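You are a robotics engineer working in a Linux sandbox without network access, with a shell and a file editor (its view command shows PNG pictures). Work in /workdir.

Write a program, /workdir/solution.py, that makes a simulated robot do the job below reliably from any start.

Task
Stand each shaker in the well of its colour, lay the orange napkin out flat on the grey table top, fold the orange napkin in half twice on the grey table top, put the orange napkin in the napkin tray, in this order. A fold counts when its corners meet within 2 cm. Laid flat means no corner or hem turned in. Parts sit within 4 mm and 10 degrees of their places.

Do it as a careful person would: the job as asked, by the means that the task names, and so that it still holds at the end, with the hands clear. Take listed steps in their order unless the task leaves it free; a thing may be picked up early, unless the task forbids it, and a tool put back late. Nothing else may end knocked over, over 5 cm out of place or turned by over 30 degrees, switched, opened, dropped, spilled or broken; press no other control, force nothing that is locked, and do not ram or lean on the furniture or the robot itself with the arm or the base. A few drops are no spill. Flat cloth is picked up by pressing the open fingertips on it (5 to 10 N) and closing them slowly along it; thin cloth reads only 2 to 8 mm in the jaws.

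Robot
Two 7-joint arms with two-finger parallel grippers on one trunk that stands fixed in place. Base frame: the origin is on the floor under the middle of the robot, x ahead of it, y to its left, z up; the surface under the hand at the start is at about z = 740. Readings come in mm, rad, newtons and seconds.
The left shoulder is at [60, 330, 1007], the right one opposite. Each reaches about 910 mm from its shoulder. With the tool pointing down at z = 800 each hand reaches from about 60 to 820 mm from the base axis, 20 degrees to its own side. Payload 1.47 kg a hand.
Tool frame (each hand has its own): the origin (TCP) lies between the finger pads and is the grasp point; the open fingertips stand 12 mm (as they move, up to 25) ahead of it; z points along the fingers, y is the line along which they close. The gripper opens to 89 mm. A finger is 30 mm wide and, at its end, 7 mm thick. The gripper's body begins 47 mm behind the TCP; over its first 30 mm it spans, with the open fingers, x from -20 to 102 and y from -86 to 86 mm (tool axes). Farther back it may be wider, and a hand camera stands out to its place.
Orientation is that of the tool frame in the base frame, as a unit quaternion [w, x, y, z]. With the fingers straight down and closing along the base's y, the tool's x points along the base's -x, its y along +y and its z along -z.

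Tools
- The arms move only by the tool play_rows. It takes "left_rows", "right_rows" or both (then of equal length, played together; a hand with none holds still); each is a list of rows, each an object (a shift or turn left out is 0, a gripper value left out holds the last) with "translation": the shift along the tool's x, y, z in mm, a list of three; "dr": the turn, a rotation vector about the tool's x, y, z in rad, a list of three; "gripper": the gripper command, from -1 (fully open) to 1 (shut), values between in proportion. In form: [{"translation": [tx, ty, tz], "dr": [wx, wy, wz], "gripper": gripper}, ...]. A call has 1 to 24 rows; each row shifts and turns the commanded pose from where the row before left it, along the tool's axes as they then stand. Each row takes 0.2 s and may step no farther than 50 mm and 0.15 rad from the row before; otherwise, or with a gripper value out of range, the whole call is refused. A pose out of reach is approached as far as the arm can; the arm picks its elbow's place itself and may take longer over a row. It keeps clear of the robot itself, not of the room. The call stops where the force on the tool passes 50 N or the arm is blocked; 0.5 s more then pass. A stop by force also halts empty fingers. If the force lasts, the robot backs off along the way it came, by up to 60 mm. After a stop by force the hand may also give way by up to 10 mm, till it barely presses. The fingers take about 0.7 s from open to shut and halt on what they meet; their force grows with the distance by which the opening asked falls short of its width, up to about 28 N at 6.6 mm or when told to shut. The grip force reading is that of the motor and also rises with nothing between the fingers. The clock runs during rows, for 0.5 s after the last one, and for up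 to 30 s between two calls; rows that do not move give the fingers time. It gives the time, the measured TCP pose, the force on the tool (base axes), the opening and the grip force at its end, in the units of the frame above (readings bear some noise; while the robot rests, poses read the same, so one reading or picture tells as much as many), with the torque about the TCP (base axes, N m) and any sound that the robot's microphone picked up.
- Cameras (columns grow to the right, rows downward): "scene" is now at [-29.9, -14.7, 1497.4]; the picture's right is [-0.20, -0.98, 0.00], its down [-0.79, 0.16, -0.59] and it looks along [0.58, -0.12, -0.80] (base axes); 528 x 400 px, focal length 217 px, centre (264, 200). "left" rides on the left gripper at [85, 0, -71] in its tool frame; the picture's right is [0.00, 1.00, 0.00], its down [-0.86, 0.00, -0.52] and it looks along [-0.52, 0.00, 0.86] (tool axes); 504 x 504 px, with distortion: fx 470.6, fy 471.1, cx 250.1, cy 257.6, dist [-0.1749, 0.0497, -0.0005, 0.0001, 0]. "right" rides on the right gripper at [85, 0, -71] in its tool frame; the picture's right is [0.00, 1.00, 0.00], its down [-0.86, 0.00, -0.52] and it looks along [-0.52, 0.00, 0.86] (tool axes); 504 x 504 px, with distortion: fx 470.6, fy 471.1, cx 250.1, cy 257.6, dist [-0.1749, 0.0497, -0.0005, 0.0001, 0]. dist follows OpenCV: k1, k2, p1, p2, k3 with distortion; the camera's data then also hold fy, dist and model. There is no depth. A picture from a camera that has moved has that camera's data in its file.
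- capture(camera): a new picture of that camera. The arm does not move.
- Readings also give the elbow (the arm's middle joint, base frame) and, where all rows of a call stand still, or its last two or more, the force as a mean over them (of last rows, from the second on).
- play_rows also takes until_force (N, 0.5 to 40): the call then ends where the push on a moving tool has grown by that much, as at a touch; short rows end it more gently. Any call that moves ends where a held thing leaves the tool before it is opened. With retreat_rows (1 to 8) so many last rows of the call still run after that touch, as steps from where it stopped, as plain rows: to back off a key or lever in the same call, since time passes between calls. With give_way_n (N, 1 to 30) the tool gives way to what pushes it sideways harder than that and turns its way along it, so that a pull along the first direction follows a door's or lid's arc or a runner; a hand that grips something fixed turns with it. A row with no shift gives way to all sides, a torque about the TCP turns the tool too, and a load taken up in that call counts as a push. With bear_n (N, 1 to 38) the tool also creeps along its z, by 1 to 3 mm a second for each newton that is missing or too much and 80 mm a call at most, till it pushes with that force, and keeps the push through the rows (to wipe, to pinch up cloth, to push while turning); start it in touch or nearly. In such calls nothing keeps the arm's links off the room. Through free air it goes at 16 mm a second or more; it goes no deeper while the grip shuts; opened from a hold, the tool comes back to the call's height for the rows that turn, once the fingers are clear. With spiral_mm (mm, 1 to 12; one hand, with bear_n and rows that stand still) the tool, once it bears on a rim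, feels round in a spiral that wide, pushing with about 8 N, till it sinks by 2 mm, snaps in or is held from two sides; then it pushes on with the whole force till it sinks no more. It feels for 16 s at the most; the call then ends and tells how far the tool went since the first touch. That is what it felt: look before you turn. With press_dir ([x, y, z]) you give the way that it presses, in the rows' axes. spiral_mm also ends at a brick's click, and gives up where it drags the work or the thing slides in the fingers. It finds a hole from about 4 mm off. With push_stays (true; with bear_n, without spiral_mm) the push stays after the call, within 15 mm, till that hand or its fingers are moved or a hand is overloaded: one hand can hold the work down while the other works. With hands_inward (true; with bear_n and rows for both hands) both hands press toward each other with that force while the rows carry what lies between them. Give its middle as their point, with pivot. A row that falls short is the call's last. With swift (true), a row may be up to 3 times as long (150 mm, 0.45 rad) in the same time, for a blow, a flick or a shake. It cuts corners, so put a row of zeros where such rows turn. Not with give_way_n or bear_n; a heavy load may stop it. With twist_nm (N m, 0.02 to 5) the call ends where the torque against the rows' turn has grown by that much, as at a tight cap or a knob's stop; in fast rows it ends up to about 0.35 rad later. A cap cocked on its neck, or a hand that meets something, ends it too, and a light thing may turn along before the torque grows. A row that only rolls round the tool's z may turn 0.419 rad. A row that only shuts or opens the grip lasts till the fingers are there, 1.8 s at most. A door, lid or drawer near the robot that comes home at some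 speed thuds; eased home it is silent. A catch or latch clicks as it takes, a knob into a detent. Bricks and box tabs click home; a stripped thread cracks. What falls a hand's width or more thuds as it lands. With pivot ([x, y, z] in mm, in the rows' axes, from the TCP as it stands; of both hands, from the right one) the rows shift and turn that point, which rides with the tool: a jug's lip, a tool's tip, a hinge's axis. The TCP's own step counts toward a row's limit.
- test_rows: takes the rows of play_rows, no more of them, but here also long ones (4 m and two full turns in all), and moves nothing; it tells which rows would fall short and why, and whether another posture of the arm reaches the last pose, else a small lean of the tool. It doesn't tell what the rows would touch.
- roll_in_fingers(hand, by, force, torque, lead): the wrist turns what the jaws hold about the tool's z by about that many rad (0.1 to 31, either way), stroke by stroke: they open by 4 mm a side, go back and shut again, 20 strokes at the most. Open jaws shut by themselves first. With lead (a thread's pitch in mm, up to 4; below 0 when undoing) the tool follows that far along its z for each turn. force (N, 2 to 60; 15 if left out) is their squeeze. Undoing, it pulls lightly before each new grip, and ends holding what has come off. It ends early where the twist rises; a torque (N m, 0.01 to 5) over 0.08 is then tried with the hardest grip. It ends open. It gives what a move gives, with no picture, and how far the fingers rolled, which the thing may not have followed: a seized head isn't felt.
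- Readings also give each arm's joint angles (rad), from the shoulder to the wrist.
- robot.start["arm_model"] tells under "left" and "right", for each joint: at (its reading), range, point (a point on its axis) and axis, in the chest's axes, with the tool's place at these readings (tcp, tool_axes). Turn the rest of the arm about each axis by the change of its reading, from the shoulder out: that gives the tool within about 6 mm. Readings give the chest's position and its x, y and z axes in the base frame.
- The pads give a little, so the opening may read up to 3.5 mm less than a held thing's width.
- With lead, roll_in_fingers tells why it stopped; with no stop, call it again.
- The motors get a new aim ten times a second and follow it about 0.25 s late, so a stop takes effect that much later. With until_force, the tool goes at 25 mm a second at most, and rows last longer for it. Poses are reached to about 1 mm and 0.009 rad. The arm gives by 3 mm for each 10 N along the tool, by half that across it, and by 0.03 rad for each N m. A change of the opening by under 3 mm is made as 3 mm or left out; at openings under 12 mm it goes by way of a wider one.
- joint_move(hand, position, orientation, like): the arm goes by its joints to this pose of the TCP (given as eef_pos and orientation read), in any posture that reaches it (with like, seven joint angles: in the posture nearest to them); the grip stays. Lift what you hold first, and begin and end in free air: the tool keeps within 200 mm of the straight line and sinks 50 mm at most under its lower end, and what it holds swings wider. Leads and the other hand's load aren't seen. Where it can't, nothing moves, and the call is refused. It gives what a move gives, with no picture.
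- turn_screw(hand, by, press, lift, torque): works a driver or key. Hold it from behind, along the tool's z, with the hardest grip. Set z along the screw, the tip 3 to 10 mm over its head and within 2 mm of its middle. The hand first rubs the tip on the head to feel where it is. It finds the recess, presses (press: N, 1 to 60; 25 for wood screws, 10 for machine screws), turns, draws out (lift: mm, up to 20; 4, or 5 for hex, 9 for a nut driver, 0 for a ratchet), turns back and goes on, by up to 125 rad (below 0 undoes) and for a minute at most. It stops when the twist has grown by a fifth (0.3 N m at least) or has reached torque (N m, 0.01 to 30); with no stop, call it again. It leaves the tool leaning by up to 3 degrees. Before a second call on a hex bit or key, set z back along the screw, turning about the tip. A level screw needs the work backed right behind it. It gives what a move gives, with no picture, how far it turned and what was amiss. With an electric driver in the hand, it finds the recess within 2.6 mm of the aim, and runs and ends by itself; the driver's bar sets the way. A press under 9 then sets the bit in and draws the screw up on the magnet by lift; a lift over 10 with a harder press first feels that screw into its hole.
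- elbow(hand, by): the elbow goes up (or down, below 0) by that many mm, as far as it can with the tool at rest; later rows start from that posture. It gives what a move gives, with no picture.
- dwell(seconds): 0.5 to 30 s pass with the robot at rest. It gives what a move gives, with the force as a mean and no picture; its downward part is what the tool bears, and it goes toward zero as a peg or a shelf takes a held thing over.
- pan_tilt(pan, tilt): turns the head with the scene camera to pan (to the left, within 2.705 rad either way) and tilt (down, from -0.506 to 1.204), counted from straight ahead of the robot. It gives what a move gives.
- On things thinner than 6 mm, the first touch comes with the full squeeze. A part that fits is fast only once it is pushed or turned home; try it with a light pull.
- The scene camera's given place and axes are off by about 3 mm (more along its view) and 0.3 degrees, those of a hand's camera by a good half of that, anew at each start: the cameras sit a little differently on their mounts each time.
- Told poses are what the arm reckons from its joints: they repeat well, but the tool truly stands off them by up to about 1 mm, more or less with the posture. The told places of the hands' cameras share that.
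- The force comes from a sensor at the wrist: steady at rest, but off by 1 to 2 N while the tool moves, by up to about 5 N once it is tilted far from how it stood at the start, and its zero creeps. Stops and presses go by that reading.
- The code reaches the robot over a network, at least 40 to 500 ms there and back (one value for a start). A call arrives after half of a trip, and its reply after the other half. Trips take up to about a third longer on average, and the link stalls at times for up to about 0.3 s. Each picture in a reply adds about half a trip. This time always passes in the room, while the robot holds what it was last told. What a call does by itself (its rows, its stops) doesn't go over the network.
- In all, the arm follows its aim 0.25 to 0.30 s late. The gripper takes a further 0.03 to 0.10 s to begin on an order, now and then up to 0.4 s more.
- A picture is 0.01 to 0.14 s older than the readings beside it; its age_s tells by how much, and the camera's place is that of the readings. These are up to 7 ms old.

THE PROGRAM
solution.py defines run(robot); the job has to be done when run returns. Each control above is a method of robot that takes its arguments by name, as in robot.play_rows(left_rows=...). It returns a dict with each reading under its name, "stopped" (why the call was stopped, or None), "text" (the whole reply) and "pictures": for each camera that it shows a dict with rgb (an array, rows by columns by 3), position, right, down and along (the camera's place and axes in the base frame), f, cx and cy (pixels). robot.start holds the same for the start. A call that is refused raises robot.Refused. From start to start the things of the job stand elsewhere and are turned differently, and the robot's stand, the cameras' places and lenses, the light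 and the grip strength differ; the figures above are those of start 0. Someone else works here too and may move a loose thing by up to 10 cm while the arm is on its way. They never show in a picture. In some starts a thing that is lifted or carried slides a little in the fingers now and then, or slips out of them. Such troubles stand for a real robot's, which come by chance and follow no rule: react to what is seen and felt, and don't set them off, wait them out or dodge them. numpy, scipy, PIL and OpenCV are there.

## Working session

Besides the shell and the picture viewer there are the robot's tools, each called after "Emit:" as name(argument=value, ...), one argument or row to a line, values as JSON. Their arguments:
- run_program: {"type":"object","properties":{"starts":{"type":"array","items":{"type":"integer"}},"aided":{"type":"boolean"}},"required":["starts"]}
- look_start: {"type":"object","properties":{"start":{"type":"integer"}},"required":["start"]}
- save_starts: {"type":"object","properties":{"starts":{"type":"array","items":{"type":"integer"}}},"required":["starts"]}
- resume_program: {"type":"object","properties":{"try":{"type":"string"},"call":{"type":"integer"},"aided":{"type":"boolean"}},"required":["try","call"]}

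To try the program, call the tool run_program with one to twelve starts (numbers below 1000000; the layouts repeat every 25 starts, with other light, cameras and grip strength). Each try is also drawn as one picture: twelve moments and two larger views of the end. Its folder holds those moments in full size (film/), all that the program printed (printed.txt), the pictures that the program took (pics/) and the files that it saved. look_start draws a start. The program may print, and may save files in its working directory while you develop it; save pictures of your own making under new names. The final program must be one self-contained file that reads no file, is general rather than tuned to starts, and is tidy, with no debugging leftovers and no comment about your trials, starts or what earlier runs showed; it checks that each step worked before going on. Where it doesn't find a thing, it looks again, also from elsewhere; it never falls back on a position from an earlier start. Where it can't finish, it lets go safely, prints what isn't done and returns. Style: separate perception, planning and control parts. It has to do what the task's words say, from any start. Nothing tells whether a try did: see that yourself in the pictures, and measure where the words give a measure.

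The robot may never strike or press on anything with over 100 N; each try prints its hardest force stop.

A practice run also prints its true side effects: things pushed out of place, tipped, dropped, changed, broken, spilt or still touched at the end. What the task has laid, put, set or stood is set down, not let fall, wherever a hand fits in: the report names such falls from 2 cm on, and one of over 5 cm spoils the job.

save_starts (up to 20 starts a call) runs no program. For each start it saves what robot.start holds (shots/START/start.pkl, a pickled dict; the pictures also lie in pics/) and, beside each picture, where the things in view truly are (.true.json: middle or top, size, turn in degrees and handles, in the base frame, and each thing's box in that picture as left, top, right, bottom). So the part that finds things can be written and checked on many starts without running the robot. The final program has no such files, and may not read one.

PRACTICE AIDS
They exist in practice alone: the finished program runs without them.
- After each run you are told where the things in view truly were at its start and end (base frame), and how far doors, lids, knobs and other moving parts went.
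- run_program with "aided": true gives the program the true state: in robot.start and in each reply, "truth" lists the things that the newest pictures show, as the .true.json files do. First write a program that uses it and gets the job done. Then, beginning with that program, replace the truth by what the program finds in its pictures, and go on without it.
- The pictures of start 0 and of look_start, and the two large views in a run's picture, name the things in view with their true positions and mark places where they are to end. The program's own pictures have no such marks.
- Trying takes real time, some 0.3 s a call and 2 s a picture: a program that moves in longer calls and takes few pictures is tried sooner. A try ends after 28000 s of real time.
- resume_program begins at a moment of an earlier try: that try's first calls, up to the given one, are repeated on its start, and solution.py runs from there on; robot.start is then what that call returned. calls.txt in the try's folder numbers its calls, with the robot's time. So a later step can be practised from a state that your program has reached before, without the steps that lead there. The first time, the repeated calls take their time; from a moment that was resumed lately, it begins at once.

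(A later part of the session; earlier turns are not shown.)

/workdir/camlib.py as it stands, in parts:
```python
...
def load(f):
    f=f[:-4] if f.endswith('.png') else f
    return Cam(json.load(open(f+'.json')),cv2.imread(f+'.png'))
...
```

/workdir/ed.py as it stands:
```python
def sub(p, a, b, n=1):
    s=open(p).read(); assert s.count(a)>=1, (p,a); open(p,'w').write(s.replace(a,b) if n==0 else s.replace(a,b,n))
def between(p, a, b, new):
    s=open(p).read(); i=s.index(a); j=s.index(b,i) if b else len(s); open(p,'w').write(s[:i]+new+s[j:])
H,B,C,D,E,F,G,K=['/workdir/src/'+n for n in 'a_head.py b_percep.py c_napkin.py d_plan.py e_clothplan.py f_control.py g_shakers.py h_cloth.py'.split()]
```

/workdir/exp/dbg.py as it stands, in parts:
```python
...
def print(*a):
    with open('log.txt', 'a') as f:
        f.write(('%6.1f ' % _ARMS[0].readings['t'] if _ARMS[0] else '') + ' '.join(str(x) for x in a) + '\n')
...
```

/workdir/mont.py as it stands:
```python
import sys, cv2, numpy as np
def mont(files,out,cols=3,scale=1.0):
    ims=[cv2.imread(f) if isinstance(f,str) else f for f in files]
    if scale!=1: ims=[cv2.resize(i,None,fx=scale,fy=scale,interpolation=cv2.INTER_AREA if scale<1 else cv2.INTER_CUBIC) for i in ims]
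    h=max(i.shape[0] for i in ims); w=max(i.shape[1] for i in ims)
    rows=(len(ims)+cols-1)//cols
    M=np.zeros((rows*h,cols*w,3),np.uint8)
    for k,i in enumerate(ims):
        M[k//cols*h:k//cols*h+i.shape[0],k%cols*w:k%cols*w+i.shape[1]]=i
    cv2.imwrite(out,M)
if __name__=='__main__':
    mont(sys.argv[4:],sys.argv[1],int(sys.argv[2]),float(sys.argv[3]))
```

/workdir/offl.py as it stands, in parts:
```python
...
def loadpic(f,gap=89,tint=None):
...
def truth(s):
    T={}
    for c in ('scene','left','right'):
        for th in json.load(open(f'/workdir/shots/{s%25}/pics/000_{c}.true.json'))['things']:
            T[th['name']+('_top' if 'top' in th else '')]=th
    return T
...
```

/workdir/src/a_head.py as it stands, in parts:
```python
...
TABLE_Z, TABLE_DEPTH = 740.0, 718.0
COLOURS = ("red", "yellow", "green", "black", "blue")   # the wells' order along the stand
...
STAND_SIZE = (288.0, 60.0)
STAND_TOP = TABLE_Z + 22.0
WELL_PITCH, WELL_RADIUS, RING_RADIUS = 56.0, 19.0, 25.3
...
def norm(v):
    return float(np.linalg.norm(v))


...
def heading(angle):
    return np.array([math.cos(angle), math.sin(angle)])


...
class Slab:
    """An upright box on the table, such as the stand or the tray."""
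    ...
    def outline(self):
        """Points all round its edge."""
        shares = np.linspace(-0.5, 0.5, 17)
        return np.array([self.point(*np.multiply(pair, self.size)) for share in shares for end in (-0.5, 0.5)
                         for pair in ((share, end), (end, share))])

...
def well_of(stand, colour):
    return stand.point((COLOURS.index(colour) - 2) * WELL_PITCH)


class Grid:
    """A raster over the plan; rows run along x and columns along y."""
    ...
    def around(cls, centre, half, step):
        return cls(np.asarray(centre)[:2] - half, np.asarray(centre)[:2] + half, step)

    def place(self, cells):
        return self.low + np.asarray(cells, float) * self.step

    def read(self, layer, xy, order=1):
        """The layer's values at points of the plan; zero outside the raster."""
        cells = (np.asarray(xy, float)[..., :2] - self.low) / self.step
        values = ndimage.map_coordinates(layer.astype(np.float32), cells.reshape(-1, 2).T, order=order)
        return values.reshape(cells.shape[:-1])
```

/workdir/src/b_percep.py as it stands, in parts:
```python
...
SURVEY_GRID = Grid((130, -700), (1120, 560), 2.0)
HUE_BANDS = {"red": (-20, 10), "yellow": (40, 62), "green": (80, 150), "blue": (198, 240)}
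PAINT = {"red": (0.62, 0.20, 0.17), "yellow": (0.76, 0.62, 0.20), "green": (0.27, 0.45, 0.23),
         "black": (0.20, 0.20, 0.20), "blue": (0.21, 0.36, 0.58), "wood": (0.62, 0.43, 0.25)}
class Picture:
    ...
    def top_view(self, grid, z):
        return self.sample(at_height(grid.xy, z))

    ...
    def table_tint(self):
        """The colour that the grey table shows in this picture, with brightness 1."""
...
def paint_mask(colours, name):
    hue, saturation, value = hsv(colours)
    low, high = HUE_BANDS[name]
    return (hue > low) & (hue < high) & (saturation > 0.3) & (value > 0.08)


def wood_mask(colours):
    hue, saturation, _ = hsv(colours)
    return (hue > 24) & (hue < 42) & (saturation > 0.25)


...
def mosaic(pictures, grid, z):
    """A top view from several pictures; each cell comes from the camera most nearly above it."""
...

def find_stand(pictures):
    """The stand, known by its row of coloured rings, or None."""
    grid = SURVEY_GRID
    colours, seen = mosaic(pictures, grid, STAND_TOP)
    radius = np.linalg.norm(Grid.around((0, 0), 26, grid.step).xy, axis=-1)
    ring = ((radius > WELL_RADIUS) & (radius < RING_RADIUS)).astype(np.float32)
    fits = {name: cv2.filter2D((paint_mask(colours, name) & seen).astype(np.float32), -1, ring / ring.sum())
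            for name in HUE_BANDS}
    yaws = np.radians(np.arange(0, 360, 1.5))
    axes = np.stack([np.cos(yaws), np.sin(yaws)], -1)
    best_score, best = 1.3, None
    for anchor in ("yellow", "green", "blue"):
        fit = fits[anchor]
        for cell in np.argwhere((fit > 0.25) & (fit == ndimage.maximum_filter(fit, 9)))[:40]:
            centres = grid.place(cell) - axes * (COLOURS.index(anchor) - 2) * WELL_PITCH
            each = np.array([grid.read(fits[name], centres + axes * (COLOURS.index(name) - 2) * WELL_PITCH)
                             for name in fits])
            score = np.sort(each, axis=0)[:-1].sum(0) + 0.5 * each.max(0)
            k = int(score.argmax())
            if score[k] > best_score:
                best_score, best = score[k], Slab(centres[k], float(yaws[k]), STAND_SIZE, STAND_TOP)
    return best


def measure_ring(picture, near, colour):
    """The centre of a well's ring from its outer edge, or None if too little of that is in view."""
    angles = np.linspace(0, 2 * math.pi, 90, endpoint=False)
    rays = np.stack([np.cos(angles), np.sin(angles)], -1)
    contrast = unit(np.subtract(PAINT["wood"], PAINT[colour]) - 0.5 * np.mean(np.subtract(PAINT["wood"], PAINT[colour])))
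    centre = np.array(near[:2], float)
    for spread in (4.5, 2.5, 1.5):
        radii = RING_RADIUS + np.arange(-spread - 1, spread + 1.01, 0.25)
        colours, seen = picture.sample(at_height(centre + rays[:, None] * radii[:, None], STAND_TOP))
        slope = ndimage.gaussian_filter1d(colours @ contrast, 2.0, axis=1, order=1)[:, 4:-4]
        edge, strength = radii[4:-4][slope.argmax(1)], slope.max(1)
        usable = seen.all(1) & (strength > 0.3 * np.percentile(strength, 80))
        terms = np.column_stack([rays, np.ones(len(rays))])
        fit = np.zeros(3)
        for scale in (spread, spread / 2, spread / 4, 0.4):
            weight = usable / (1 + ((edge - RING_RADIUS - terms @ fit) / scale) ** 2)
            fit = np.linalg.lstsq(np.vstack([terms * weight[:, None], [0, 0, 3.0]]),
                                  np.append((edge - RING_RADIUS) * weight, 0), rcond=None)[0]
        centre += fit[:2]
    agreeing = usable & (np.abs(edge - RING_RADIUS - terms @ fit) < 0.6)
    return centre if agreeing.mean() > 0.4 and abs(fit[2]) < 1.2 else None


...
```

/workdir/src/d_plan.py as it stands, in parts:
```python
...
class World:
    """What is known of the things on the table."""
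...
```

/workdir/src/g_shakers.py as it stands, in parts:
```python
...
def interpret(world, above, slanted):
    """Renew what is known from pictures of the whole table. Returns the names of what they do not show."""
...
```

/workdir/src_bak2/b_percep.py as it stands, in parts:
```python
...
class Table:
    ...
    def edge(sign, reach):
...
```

```bash
cd /workdir && cat > t45.py <<'EOF'
from offl import *
from mont import mont
ims=[]
def surveys(d):
    fs=sorted(glob.glob(f'runs/{d}/pics/*.png')); idx=[k for k,f in enumerate(fs) if 'scene' in f]
    return [fs[i:i+9] for i in idx]
if __name__=='__main__':
  for d,c in [('071_start26',(817,-14)),('071_start40',(798,-27))]:
    S=surveys(d)[-1]; print(S)
    ps=[loadpic(f) for f in S[1:]]
    for sub_ in (ps[:4],ps):
        g=Grid.around(c,170,1.0); col,seen=mosaic(sub_,g,STAND_TOP)
        ims.append((np.clip(col,0,1)*255).astype(np.uint8)[::-1,::-1,::-1].copy())
        m=np.zeros_like(col)
        for n in HUE_BANDS: m[paint_mask(col,n)]=PAINT[n]
        ims.append((np.clip(m,0,1)*255).astype(np.uint8)[::-1,::-1,::-1].copy())
  mont([i[80:260] for i in ims],'m0.png',4,1)
EOF
python3 t45.py; cat src/d_plan.py
```

```text
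['runs/071_start26/pics/325_scene.png', 'runs/071_start26/pics/327_left.png', 'runs/071_start26/pics/328_right.png', 'runs/071_start26/pics/330_left.png', 'runs/071_start26/pics/331_right.png', 'runs/071_start26/pics/333_left.png', 'runs/071_start26/pics/334_right.png', 'runs/071_start26/pics/336_left.png', 'runs/071_start26/pics/337_right.png']
['runs/071_start40/pics/356_scene.png', 'runs/071_start40/pics/358_left.png', 'runs/071_start40/pics/359_right.png', 'runs/071_start40/pics/361_left.png', 'runs/071_start40/pics/362_right.png', 'runs/071_start40/pics/364_left.png', 'runs/071_start40/pics/365_right.png', 'runs/071_start40/pics/367_left.png', 'runs/071_start40/pics/368_right.png']
# ======================================================================================================
# Planning
# ======================================================================================================

SHOULDERS = {"left": np.array([60.0, 330.0, 1007.0]), "right": np.array([60.0, -330.0, 1007.0])}
SIDES = {"left": 1.0, "right": -1.0}
ARM_LENGTH, WRIST_OFFSET, WRIST_TO_TCP = 648.8, 76.0, 247.0
GRASP_DEPTH = 7.0                       # the TCP lies this far under a shaker's cap
PICK_GAP, RELEASE_GAP = 60.0, 44.0
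LOOK_RISE = 70.0                        # a shaker is looked at from this far above the grasp
LOOK_BACK = 52.0                        # a well is looked at from this far before it
CARRY_LEVELS = (TRAY_RIM + 9.0, WELL_FLOOR + SHAKER_HEIGHT + 11.0)   # heights of a carried shaker's foot
TILTS = np.radians([20, 30, 38, 45, 52])
LYING_TILT = -0.44                      # of the tool as it takes a lying shaker; it then turns by a right angle
WIDE_GAP = 82.0


@dataclass
class World:
    """What is known of the things on the table."""
    table: Table = None
    stand: Slab = None
    tray: Slab = None
    bare: np.ndarray = field(default_factory=lambda: np.ones(SURVEY_GRID.shape))    # see bare_table
    standing: dict = field(default_factory=dict)        # colour -> centre of the cap
    lying: dict = field(default_factory=dict)           # colour -> Slab
    stand_shift: np.ndarray = field(default_factory=lambda: np.zeros(2))    # by which the hands have slid the stand
    stand_turn: float = 0.0                             # and turned it
    napkin: np.ndarray = None                           # its middle
    work_area: Slab = None                              # where it is spread; points away from the robot
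    tried: list = field(default_factory=list)           # where the corners lie by which it was last to be hung
    slides: int = 0                                     # made since it was last laid down
    touch_ups: list = field(default_factory=list)       # likewise
    hangs: int = 0                                      # made since it was last folded
    creases: list = field(default_factory=list)         # the directions in which the creases of its folds face
    hem_pressed: bool = False                           # since the second fold
    misses: int = 0                                     # of the pinch that is due
    chance: np.random.Generator = field(default_factory=lambda: np.random.default_rng(0))

    @property
    def folds(self):
        return len(self.creases)

    def leads_to_creases(self, direction):
        """How nearly a direction points to the side or corner at which the folded napkin is closed; zero if it is open."""
        return direction @ unit(np.sum([np.zeros(2)] + self.creases, axis=0))

    def laid_down(self, middle, tried=()):
        """The napkin has been hung and laid down anew."""
        self.napkin, self.tried, self.slides, self.touch_ups, self.creases = middle, list(tried), 0, [], []

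    def is_home(self, colour):
        cap = self.standing.get(colour)
        return cap is not None and norm(cap[:2] - well_of(self.stand, colour)) < 6.0

    def floor(self, xy):
        """The height over the table of the surface at this place."""
        return TRAY_FLOOR - TABLE_Z if self.tray.distance(xy) < 0 else 0.0

    def clearance(self, points, skip=()):
        """The least distance from these points to the wall and to anything that stands on the table."""
        xy, z = points[..., :2], points[..., 2]
        columns = [(np.abs(self.tray.distance(xy) + TRAY_WALL / 2) - TRAY_WALL / 2, TRAY_RIM)]
        columns += [(slab.distance(xy), slab.top) for name, slab in {"stand": self.stand, **self.lying}.items()
                    if name not in skip]
        columns += [(np.linalg.norm(xy - cap[:2], axis=-1) - SHAKER_RADIUS, cap[2])
                    for name, cap in self.standing.items() if name not in skip]
        gaps = [np.hypot(np.maximum(side, 0), np.maximum(z - top, 0)) + np.minimum(np.maximum(side, z - top), 0)
                for side, top in columns]
        return float(np.min(gaps + [self.table.to_wall(xy)]))


@lru_cache(maxsize=None)
def gripper_points(gap):
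    """Points on the gripper's surface in the tool frame."""
    clouds = []
    for low, high in gripper_boxes(gap):
        step = 6.0 if high[2] > -48 and high[1] - low[1] < 40 else 14.0
        cloud = np.stack(np.meshgrid(*[np.linspace(a, b, int((b - a) / step) + 2) for a, b in zip(low, high)]), -1)
        cloud = cloud.reshape(-1, 3)
        clouds.append(cloud[(np.isclose(cloud, low) | np.isclose(cloud, high)).any(1) & (cloud[:, 2] > -170)])
    return np.vstack(clouds)


def gripper_clearance(world, position, frame, gap, skip=()):
    return world.clearance(position + gripper_points(gap) @ frame.T, skip)


def reach_margin(hand, position, frame):
    """How much farther the arm could stretch at this pose."""
    to_shoulder = SHOULDERS[hand] - (position - WRIST_TO_TCP * frame[:, 2])
    along = to_shoulder @ frame[:, 2]
    return ARM_LENGTH - math.hypot(along, norm(to_shoulder - along * frame[:, 2]) - WRIST_OFFSET)


def outward_yaw(hand, xy):
    return azimuth(np.asarray(xy)[:2] - SHOULDERS[hand][:2])


def pose_cost(world, hand, position, frame, gap, skip, rise):
    """How awkward a pose is that is approached from above; infinite if it is out of reach or too tight."""
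    margin = min(reach_margin(hand, position + lift * UP, frame) for lift in (0.0, rise))
    if margin < 8.0:
        return math.inf
    room = gripper_clearance(world, position, frame, gap, skip)
    if room < 1.0:
        return math.inf
    swing = wrap(azimuth(frame[:, 0]) - outward_yaw(hand, position))
    return 0.5 * swing ** 2 + 3.0 * max(0.0, 1 - room / 10.0) ** 2 + 3.0 * max(0.0, 1 - margin / 40.0) ** 2


def shaker_rims(centre, axis):
    """Points on both rims of a shaker."""
    across = unit(np.cross(axis, (0.3, 0.5, 0.7)))
    return np.array([centre + end * SHAKER_HEIGHT * axis + SHAKER_RADIUS * turn_matrix(k * math.pi / 6 * axis) @ across
                     for end in (-0.5, 0.5) for k in range(12)])


def is_free(world, colour, poses, load, gap, room):
    """Whether the gripper and its load, points in the tool frame, keep this room on a way through these poses."""
    points = np.vstack([gripper_points(gap), load])
    for (start, frame), (end, last) in zip(poses, poses[1:]):
        turn = turn_vector(frame.T @ last)
        for share in np.linspace(0, 1, int(norm(end - start) / 10 + norm(turn) * 8) + 2):
            if world.clearance(start + share * (end - start) + points @ (frame @ turn_matrix(share * turn)).T, (colour,)) < room:
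                return False
    return True


def free_spots(world, near):
    """Bare places within easy reach of both hands, the nearest first."""
    spots = Grid((440, -180), (680, 180), 30.0).xy.reshape(-1, 2)
    spots = [spot for spot in spots[SURVEY_GRID.read(world.bare, spots) > 45.0]
             if norm(spot - world.napkin) > 170.0 and world.clearance(at_height(spot, TABLE_Z)) > 50.0]
    return sorted(spots, key=lambda spot: norm(spot - near))


# ---- standing shakers --------------------------------------------------------------------------------

def best_yaw(world, hand, cap, tilt, gap, skip):
    """The cheapest way to have the fingers round a shaker with its cap here: (cost, yaw)."""
    outward = outward_yaw(hand, cap)
    return min((pose_cost(world, hand, cap - GRASP_DEPTH * UP, tool_frame(yaw, tilt), gap, skip, LOOK_RISE), yaw)
               for yaw in outward + np.radians(np.arange(-70, 71, 10)))


@dataclass
class Transfer:
    """How one hand takes a standing shaker and sets it down."""
    cost: float
    hand: str
    tilt: float
    pick_yaw: float
    place_yaw: float
    target: np.ndarray      # where its cap is to be


def plan_transfer(world, colour, target):
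    """The best transfer of a standing shaker to where its cap shall be, or None."""
    best = None
    for hand, tilt in product(HANDS, TILTS):
        pick_cost, pick_yaw = best_yaw(world, hand, world.standing[colour], tilt, PICK_GAP, (colour,))
        place_cost, place_yaw = best_yaw(world, hand, target, tilt, RELEASE_GAP, (colour,))
        crossing = max(0.0, -SIDES[hand] * (world.standing[colour][1] + target[1]) / 2)
        cost = pick_cost + place_cost + 1.5 * tilt ** 2 + crossing / 100.0
        if cost < (best.cost if best else math.inf):
            best = Transfer(cost, hand, float(tilt), pick_yaw, place_yaw, target)
    return best


def plan_aside(world, colour):
    """A transfer of a standing shaker to a free spot of the table, or None."""
    spots = free_spots(world, world.standing[colour][:2])[:3]
    return next(filter(None, (plan_transfer(world, colour, at_height(spot, TABLE_Z + SHAKER_HEIGHT)) for spot in spots)), None)


def seated_cap(stand, colour):
    return at_height(well_of(stand, colour), WELL_FLOOR + SHAKER_HEIGHT)


def well_in_reach(stand, colour, margin=16.0):
    cap = seated_cap(stand, colour)
    return any(reach_margin(hand, cap - GRASP_DEPTH * UP, tool_frame(outward_yaw(hand, cap), TILTS[-1])) > margin
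               for hand in HANDS)


def plan_carry(world, colour, start, plan):
    """The lowest free way for a held shaker, as tool poses; the last but one is where its well is looked at."""
    before = plan.target[:2] - LOOK_BACK * heading(plan.place_yaw)
    side = left_of(unit(before - start[:2]))
    yaws = (plan.pick_yaw, (plan.pick_yaw + plan.place_yaw) / 2, plan.place_yaw, plan.place_yaw)
    ways = [[(at_height(xy, level + SHAKER_HEIGHT - GRASP_DEPTH), tool_frame(yaw, plan.tilt)) for xy, yaw in
             zip((start, (start[:2] + before) / 2 + bend * side, before, plan.target), yaws)]
            for level in CARRY_LEVELS for bend in (0, 40, -40, 80, -80)]
    load = shaker_rims((GRASP_DEPTH - SHAKER_HEIGHT / 2) * UP, UP) @ tool_frame(0.0, plan.tilt)
    return next((way for way in ways if is_free(world, colour, way, load, 2 * SHAKER_RADIUS, 8.0)), ways[5])


# ---- lying shakers -----------------------------------------------------------------------------------

@dataclass
class Carry:
    """How one hand takes a lying shaker: the first pose is the grasp, the last that at which it is set down."""
    hand: str
    width: float            # of the shaker between the fingers
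    poses: list


def cap_ends(shaker):
    """The two ways in which a lying shaker may point, each as a Slab that runs from foot to cap."""
    return [shaker.moved(FILLING_OFFSET * heading(shaker.yaw + flip), flip) for flip in (0.0, math.pi)]


def carry_options(world, colour, shaker, hand, grasp, width, tilts, end_height):
    """Free carries from this grasp to free spots; the tool goes from the first tilt to the second."""
    position, frame = grasp
    swing = wrap(azimuth(frame[:, 0]) - outward_yaw(hand, position))
    if abs(swing) > 2.75 or pose_cost(world, hand, position, frame, min(width + 24, WIDE_GAP), (colour,), LOOK_RISE) == math.inf:
        return
    centre = at_height(shaker.centre, shaker.top - SHAKER_RADIUS)
    offset = (centre - position) @ frame
    load = (shaker_rims(centre, at_height(heading(shaker.yaw), 0.0)) - position) @ frame
    for level, spot, aside in product((TABLE_Z + 62.0, TABLE_Z + 125.0), free_spots(world, shaker.centre), (0.0, 0.6, -0.6)):
        yaw = outward_yaw(hand, spot) + aside
        stops = [(at_height(shaker.centre, level), frame),
                 (at_height((shaker.centre + spot) / 2, level), tool_frame(yaw + (swing - aside) / 2, tilts[0] / 2)),
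                 (at_height(spot, level), tool_frame(yaw)),
                 (at_height(spot, TABLE_Z + 62.0), tool_frame(yaw, tilts[1])),
                 (at_height(spot, TABLE_Z + end_height), tool_frame(yaw, tilts[1]))]
        poses = [(place - axes @ offset, axes) for place, axes in stops]
        if is_free(world, colour, poses[::-1], load, width, 5.0):
            yield abs(swing), Carry(hand, width, [grasp] + poses)
            return


def plan_stand_up(world, colour, shaker):
    """Take a lying shaker from its cap's side and turn it upright; None if that cannot be done."""
    grasp = at_height(shaker.point(12.0), shaker.top - 4.0), tool_frame(shaker.yaw, LYING_TILT)
    options = [option for hand in HANDS for option in carry_options(
        world, colour, shaker, hand, grasp, 2 * SHAKER_RADIUS, (LYING_TILT, LYING_TILT + math.pi / 2), SHAKER_HEIGHT / 2)]
    return min(options, key=lambda option: option[0])[1] if options else None


def plan_relay(world, colour):
    """Take a lying shaker across or by its ends, and lay it down in the open; None if that cannot be done."""
    shaker = world.lying[colour]
    for tilt, quarter, hand in product((0.0, 0.35, 0.7), range(4), HANDS):
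        frame = tool_frame(shaker.yaw + quarter * math.pi / 2, tilt)
        width = SHAKER_HEIGHT if quarter % 2 else 2 * SHAKER_RADIUS
        grasp = at_height(shaker.centre, shaker.top - SHAKER_RADIUS) - (11.0 + 5.0 * tilt) * frame[:, 2], frame
        for swing, carry in carry_options(world, colour, shaker, hand, grasp, width, (tilt, tilt), SHAKER_RADIUS):
            if swing < 1.7:
                return carry
    return None


# ---- stand -------------------------------------------------------------------------------------------

def stand_and_load(world):
    return ("stand", *(colour for colour, cap in world.standing.items() if world.stand.distance(cap) < 0))


def stand_has_room(world, shift, turn):
    outline = np.vstack([world.stand.moved(share * shift, share * turn).outline() for share in (0.33, 0.66, 1.0)])
    fresh = outline[world.stand.distance(outline) > 20.0]
    return (world.clearance(at_height(outline, TABLE_Z), stand_and_load(world)) > 8.0
            and np.all(SURVEY_GRID.read(world.bare, fresh) > 0.0))


def plan_stand_grip(world, shift, turn):
    """The hand and its two poses that slide the stand by its near end, or None."""
    stand = world.stand
    flip = math.pi * (heading(stand.yaw) @ stand.centre < 0)
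    options = []
    for hand, tilt in product(HANDS, TILTS):
        height = TABLE_Z + 4.0 + tip_length(STAND_SIZE[1]) * math.cos(tilt) + 16.0 * math.sin(tilt)
        start, end = ((at_height(slab.centre - (STAND_SIZE[0] / 2 - 12.0) * heading(slab.yaw + flip), height),
                       tool_frame(slab.yaw + flip, tilt)) for slab in (stand, stand.moved(shift, turn)))
        cost = pose_cost(world, hand, *start, WIDE_GAP, ("stand",), LOOK_RISE)
        cost += pose_cost(world, hand, *end, WIDE_GAP, stand_and_load(world), LOOK_RISE)
        options.append((cost, hand, start, end))
    cost, *grip = min(options, key=lambda option: option[0])
    return grip if cost < math.inf else None


def plan_stand_shift(world):
    """The least (shift, turn) of the stand that brings its empty wells within reach, or None."""
    empty = [colour for colour in COLOURS if not world.is_home(colour)]
    shifts = product(Grid((-120, -100), (20, 100), 10.0).xy.reshape(-1, 2), np.radians(np.arange(-24, 25, 4)))
    for shift, turn in sorted(shifts, key=lambda pair: norm(pair[0]) + 100 * abs(pair[1])):
        moved = world.stand.moved(shift, turn)
        if (all(well_in_reach(moved, colour, 26.0) for colour in empty) and stand_has_room(world, shift, turn)
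                and plan_stand_grip(world, shift, turn)):
            return shift, float(turn)
    return None
```

View /workdir/m0.png

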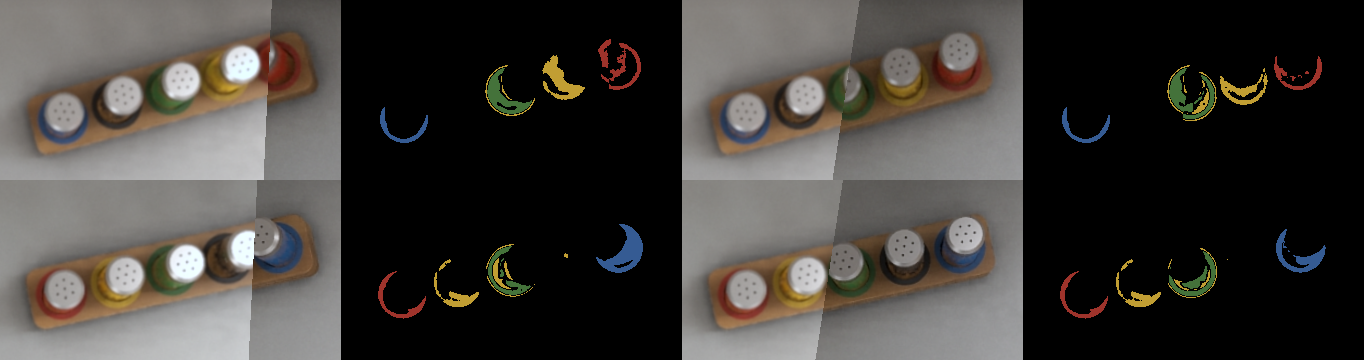

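```bash
cd /workdir && cat > surv.py <<'EOF'
from offl import *
import re
def surveys(d):
    fs=sorted(glob.glob(f'{d}/pics/*.png')); out=[]
    for i,f in enumerate(fs):
        if 'scene' in f and [g.split('_')[-1] for g in fs[i+1:i+5]]==['left.png','right.png']*2:
            j=json.load(open(fs[i+1][:-4]+'.json'))
            if norm(np.array(j['position'])-(410,110,1270))<15: out.append(fs[i:i+5])
    return out
def load_survey(S,first):
    t={c:loadpic(f,tint=np.ones(3)).table_tint() for c,f in zip(('scene','left','right'),first)}
    return [loadpic(f,tint=t[f.split('_')[-1][:-4]]) for f in S]
def cases(runs):
    for d in runs:
        s=int(d.split('start')[1]); S=surveys(d)
        if not S: continue
        T=truth(s)['cruet stand']; st=Slab(np.array(T['centre'][:2]),math.radians(T['yaw']),STAND_SIZE,STAND_TOP)
        slid = 'slide_stand' in open(d+'/log.txt').read() if os.path.exists(d+'/log.txt') else s%25 in (18,23)
        for k in ([0] if slid else sorted({0,len(S)//2,len(S)-1})):
            yield d,k,st,S[k],S[0]
def err(a,b): return None if a is None else round(max(norm(well_of(a,c)-well_of(b,c)) for c in COLOURS),1)
EOF
cat > t46.py <<'EOF'
from surv import *
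runs=[d for d in sorted(glob.glob('runs/*')) if int(d[5:8]) in (64,71) or 8<=int(d[5:8])<=24]
seen=set(); out=[]
for d,k,st,S,S0 in cases(runs[::-1]):
    key=(d.split('start')[1],k>0, k if int(d[5:8])>60 else 0)
    if key in seen: continue
    seen.add(key)
    ps=load_survey(S,S0)
    out.append((d[5:],k,err(find_stand(ps[1:]),st)))
print(len(out)); print(' '.join('%s/%d:%s'%o for o in out).replace('_start','s'))
e=np.array([o[2] for o in out if o[2] is not None]); print('none',len(out)-len(e),'mean %.1f p90 %.1f max %.1f'%(e.mean(),np.percentile(e,90),e.max()))
EOF
time python3 t46.py
```

```text
49
071s48/0:4.0 071s45/0:4.3 071s45/1:2.0 071s45/2:None 071s43/0:4.1 071s40/0:0.4 071s40/8:None 071s40/15:None 071s37/0:2.1 071s37/2:3.1 071s37/4:3.1 071s34/0:3.2 071s34/8:3.2 071s34/15:3.2 071s33/0:3.6 071s33/1:3.0 071s33/2:3.0 071s26/0:1.0 071s26/8:None 071s26/15:None 064s9/0:1.3 064s9/1:1.3 064s24/0:3.2 064s24/1:1.4 064s24/2:3.2 064s22/0:3.5 064s22/1:3.5 064s22/2:3.5 064s17/0:2.0 064s17/1:2.0 064s17/2:2.0 064s14/0:2.8 064s14/2:1.0 064s14/3:1.0 064s13/0:2.8 064s13/2:8.2 064s13/3:8.2 064s12/0:3.1 064s12/1:2.3 064s0/0:3.9 064s0/2:3.9 064s0/4:None 024s6/0:3.6 024s6/1:3.6 024s5/0:1.7 024s5/1:13.8 024s3/0:1.4 024s3/1:1.4 024s1/0:2.2
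none 6 mean 3.1 p90 4.1 max 13.8
real	0m18.052s
user	0m17.207s
sys	0m1.822s
```

```bash
cd /workdir && python3 - <<'EOF'
from ed import *
between(B,"def find_stand","def measure_ring",'''def ring_fits(pictures):
    """For each colour, how well a ring of it on wood fits at each cell of the survey grid; shakers hide parts of the rings."""
    grid = SURVEY_GRID
    radius = np.linalg.norm(Grid.around((0, 0), 26, grid.step).xy, axis=-1)
    ring = (np.abs(radius - RING_RADIUS + 2.5) < 2.0).astype(np.float32)
    edges = {name: np.zeros(grid.shape, bool) for name in HUE_BANDS}
    for picture in pictures:
        colours, seen = picture.top_view(grid, STAND_TOP)
        by_wood = ndimage.binary_dilation(wood_mask(colours), iterations=3) & seen
        for name in edges:
            edges[name] |= paint_mask(colours, name) & by_wood
    return {name: cv2.filter2D(edge.astype(np.float32), -1, ring / ring.sum()) for name, edge in edges.items()}


def find_stand(pictures):
    """The stand, known by its row of coloured rings, or None."""
    grid, fits = SURVEY_GRID, ring_fits(pictures)

    def scores(poses):
        axes = np.stack([np.cos(poses[:, 2]), np.sin(poses[:, 2])], -1)
        each = np.array([grid.read(fit, poses[:, :2] + axes * (COLOURS.index(name) - 2) * WELL_PITCH) for name, fit in fits.items()])
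        return each.sum(0) - 0.5 * each.max(0)

    poses = np.array([(*(grid.place(cell) - heading(yaw) * (COLOURS.index(name) - 2) * WELL_PITCH), yaw)
                      for name in ("yellow", "green", "blue")
                      for cell in np.argwhere((fits[name] > 0.2) & (fits[name] == ndimage.maximum_filter(fits[name], 9)))[:40]
                      for yaw in np.radians(np.arange(0, 360, 1.5))]).reshape(-1, 3)
    if len(poses) == 0 or scores(poses).max() < 0.8:
        return None
    poses = poses[scores(poses).argmax()] + np.array(list(product(np.linspace(-1, 1, 15), repeat=3))) * (7.0, 7.0, 0.05)
    best = np.average(poses, axis=0, weights=np.exp(20.0 * scores(poses)))
    print('score', round(scores(poses).max(), 2), end=' ')
    return Slab(best[:2], float(best[2]), STAND_SIZE, STAND_TOP)


''')
EOF
time python3 t46.py
```

```text
score 2.67 score 2.96 score 2.27 score 2.13 score 2.82 score 2.73 score 1.32 score 1.25 score 2.95 score 2.43 score 2.14 score 2.87 score 2.61 score 2.6 score 2.92 score 2.92 score 1.84 score 2.33 score 1.25 score 1.21 score 2.74 score 2.2 score 3.13 score 2.53 score 2.54 score 3.0 score 1.91 score 1.91 score 2.9 score 1.91 score 1.89 score 2.86 score 1.7 score 1.7 score 2.74 score 2.14 score 2.1 score 3.11 score 2.65 score 2.89 score 1.82 score 1.61 score 2.65 score 1.42 score 2.74 score 1.99 score 2.87 score 2.31 score 3.07 49
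071s48/0:1.3 071s45/0:1.5 071s45/1:1.4 071s45/2:2.5 071s43/0:4.8 071s40/0:0.7 071s40/8:0.6 071s40/15:0.6 071s37/0:3.8 071s37/2:3.3 071s37/4:3.3 071s34/0:2.9 071s34/8:2.8 071s34/15:2.9 071s33/0:1.5 071s33/1:1.6 071s33/2:1.4 071s26/0:1.0 071s26/8:1.1 071s26/15:0.9 064s9/0:2.2 064s9/1:2.5 064s24/0:1.5 064s24/1:1.5 064s24/2:2.2 064s22/0:1.3 064s22/1:2.7 064s22/2:2.1 064s17/0:1.6 064s17/1:0.8 064s17/2:0.9 064s14/0:2.1 064s14/2:2.4 064s14/3:2.3 064s13/0:2.1 064s13/2:6.6 064s13/3:6.4 064s12/0:3.3 064s12/1:3.5 064s0/0:2.4 064s0/2:2.4 064s0/4:0.5 024s6/0:3.6 024s6/1:3.0 024s5/0:1.9 024s5/1:13.8 024s3/0:0.8 024s3/1:1.0 024s1/0:2.7
none 0 mean 2.4 p90 3.6 max 13.8
real	0m20.771s
user	0m21.158s
sys	0m2.084s
```

```bash
cd /workdir && sed -i "/print('score'/d" src/b_percep.py && sed -n '20,125p' runs/071_start34/calls.txt | awk '{printf "%s:%s%s ", $1,$2,substr($4,1,4)} END {print ""}' | cut -c1-1500; python3 - <<'EOF'
import glob,cv2,json,numpy as np
from mont import mont
fs=sorted(glob.glob('/workdir/runs/071_start34/pics/*.png'))
sel=[]
for f in fs:
    j=json.load(open(f[:-4]+'.json'))
    if j['position'][2]<1100: sel.append(f)
ims=[]
for f in sel[3:21]:
    im=cv2.imread(f); cv2.putText(im,f.split('/')[-1],(5,25),0,.9,(255,0,0),2); ims.append(im)
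mont(ims,'m0.png',6,0.48)
EOF
```

```text
20:39.1play 21:40.4play 22:41.7play 23:43.4play 24:45.6play 25:47.6play 26:48.9play 27:51.2play 28:51.4capt 29:52.5play 30:55.4play 31:57.0play 32:57.3capt 33:59.4play 34:59.5capt 35:61.0play 36:62.5play 37:66.0play 38:66.2capt 39:69.5play 40:69.9capt 41:70.2capt 42:73.0play 43:73.2capt 44:73.5capt 45:83.3play 46:87.0play 47:88.0play 48:91.7play 49:93.4play 50:96.9play 51:97.8play 52:100.0play 53:101.1play 54:102.8play 55:106.2play 56:106.5capt 57:109.2play 58:109.4capt 59:109.7capt 60:112.5play 61:112.7capt 62:113.0capt 63:124.6play 64:128.9play 65:129.1capt 66:131.3play 67:132.9play 68:136.6play 69:138.3play 70:142.2play 71:143.9play 72:146.4play 73:148.3play 74:149.8play 75:153.3play 76:153.5capt 77:156.2play 78:156.4capt 79:156.7capt 80:159.5play 81:159.7capt 82:160.0capt 83:167.9play 84:173.0play 85:173.2capt 86:179.0play 87:180.0play 88:181.1play 89:183.9play 90:185.9play 91:188.6play 92:189.6play 93:191.9play 94:193.0play 95:194.5play 96:198.2play 97:198.4capt 98:201.8play 99:202.0capt 100:202.3capt 101:205.0play 102:205.2capt 103:205.5capt 104:213.1play 105:218.6play 106:219.6play 107:219.8capt 108:226.2play 109:227.1play 110:230.0play 111:231.1play 112:234.0play 113:236.1play 114:237.4play 115:238.9play 116:241.8play 117:242.0capt 118:245.4play 119:245.6capt 120:245.9capt 121:249.2play 122:249.4capt 123:249.7capt 124:256.9play 125:260.2play 
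```

View /workdir/m0.png

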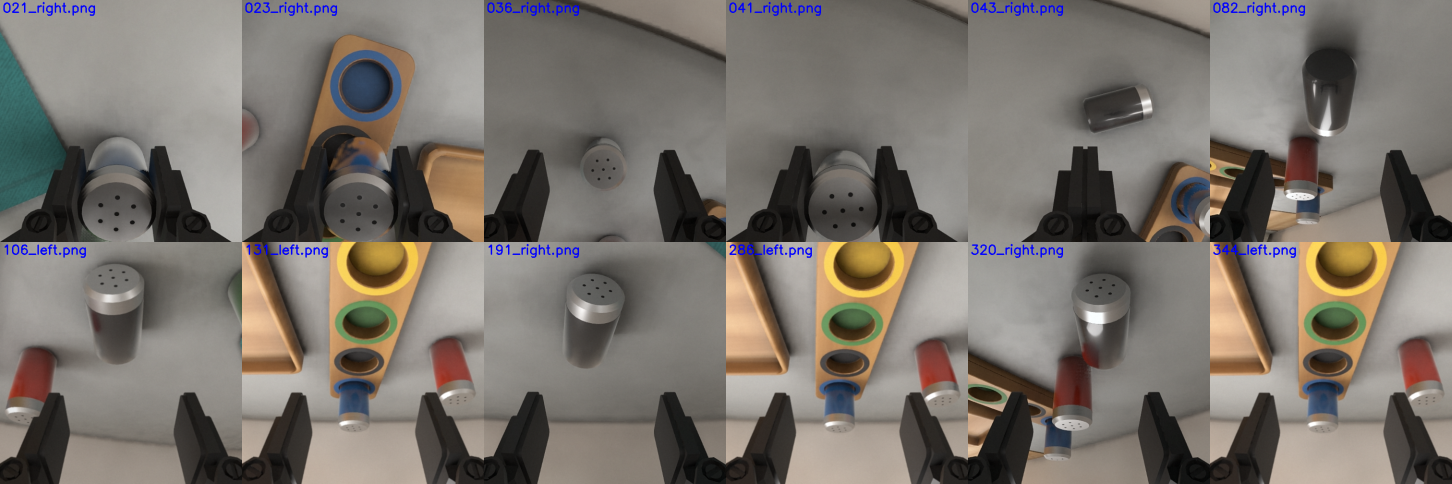

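```bash
cd /workdir && cat > t47.py <<'EOF'
from surv import *
from mont import mont
import sys
def show(d,ks,c,half=230,step=1.5,out='m0.png',cols=4):
    S=surveys(d); w=World(); ims=[]
    for k,s in enumerate(S):
        if k>max(ks): break
        ps=load_survey(s,S[0]); miss=interpret(w,ps[1:],ps[0])
        if k not in ks: continue
        g=Grid.around(c,half,step); col,_=mosaic(ps[1:],g,TABLE_Z+18)
        im=(np.clip(col,0,1)*255).astype(np.uint8)[::-1,::-1,::-1].copy()
        px=lambda p:(int(g.shape[1]-1-(p[1]-g.low[1])/step),int(g.shape[0]-1-(p[0]-g.low[0])/step))
        for n,cap in w.standing.items(): cv2.putText(im,n[:3],px(cap),0,.4,(0,255,0),1)
        for n,sl in w.lying.items():
            for p in sl.outline(): cv2.circle(im,px(p),0,(255,0,255),-1)
        cv2.putText(im,s[0].split('/')[-1][:3]+' '+str(miss),(3,12),0,.45,(255,0,0),1); ims.append(im)
        print(k,s[0][-14:],miss,{n:(sl.centre,round(sl.yaw,2),sl.top) for n,sl in w.lying.items()})
    mont(ims,out,cols,1)
if __name__=='__main__': show('runs/071_start34',range(1,13),(650,-30))
EOF
python3 t47.py
```

```text
1 /048_scene.png [] {'black': (array([824.6, -90.6]), 2.16, 776.0)}
2 /071_scene.png [] {'black': (array([676.3,   6.4]), 2.09, 776.0)}
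3 /096_scene.png [] {'black': (array([625.9, -53.8]), 0.35, 776.0)}
4 /120_scene.png [] {'black': (array([ 638.5, -195.5]), 0.0, 798.0)}
5 /143_scene.png [] {'black': (array([642.4,  41.7]), 2.37, 776.0)}
6 /163_scene.png [] {'black': (array([660.5, -53.5]), 2.72, 776.0)}
7 /180_scene.png [] {'black': (array([700.3,  51. ]), 0.0, 776.0)}
8 /205_scene.png [] {'black': (array([671.1, -45.7]), 2.51, 776.0)}
9 /220_scene.png [] {'black': (array([683.5, -19.3]), 2.79, 776.0)}
10 /242_scene.png [] {'black': (array([673.3,  46.4]), 0.0, 776.0)}
11 /261_scene.png [] {'black': (array([675.7, -47.1]), 2.44, 776.0)}
12 /276_scene.png [] {'black': (array([ 637.3, -196.2]), 0.0, 798.0)}
```

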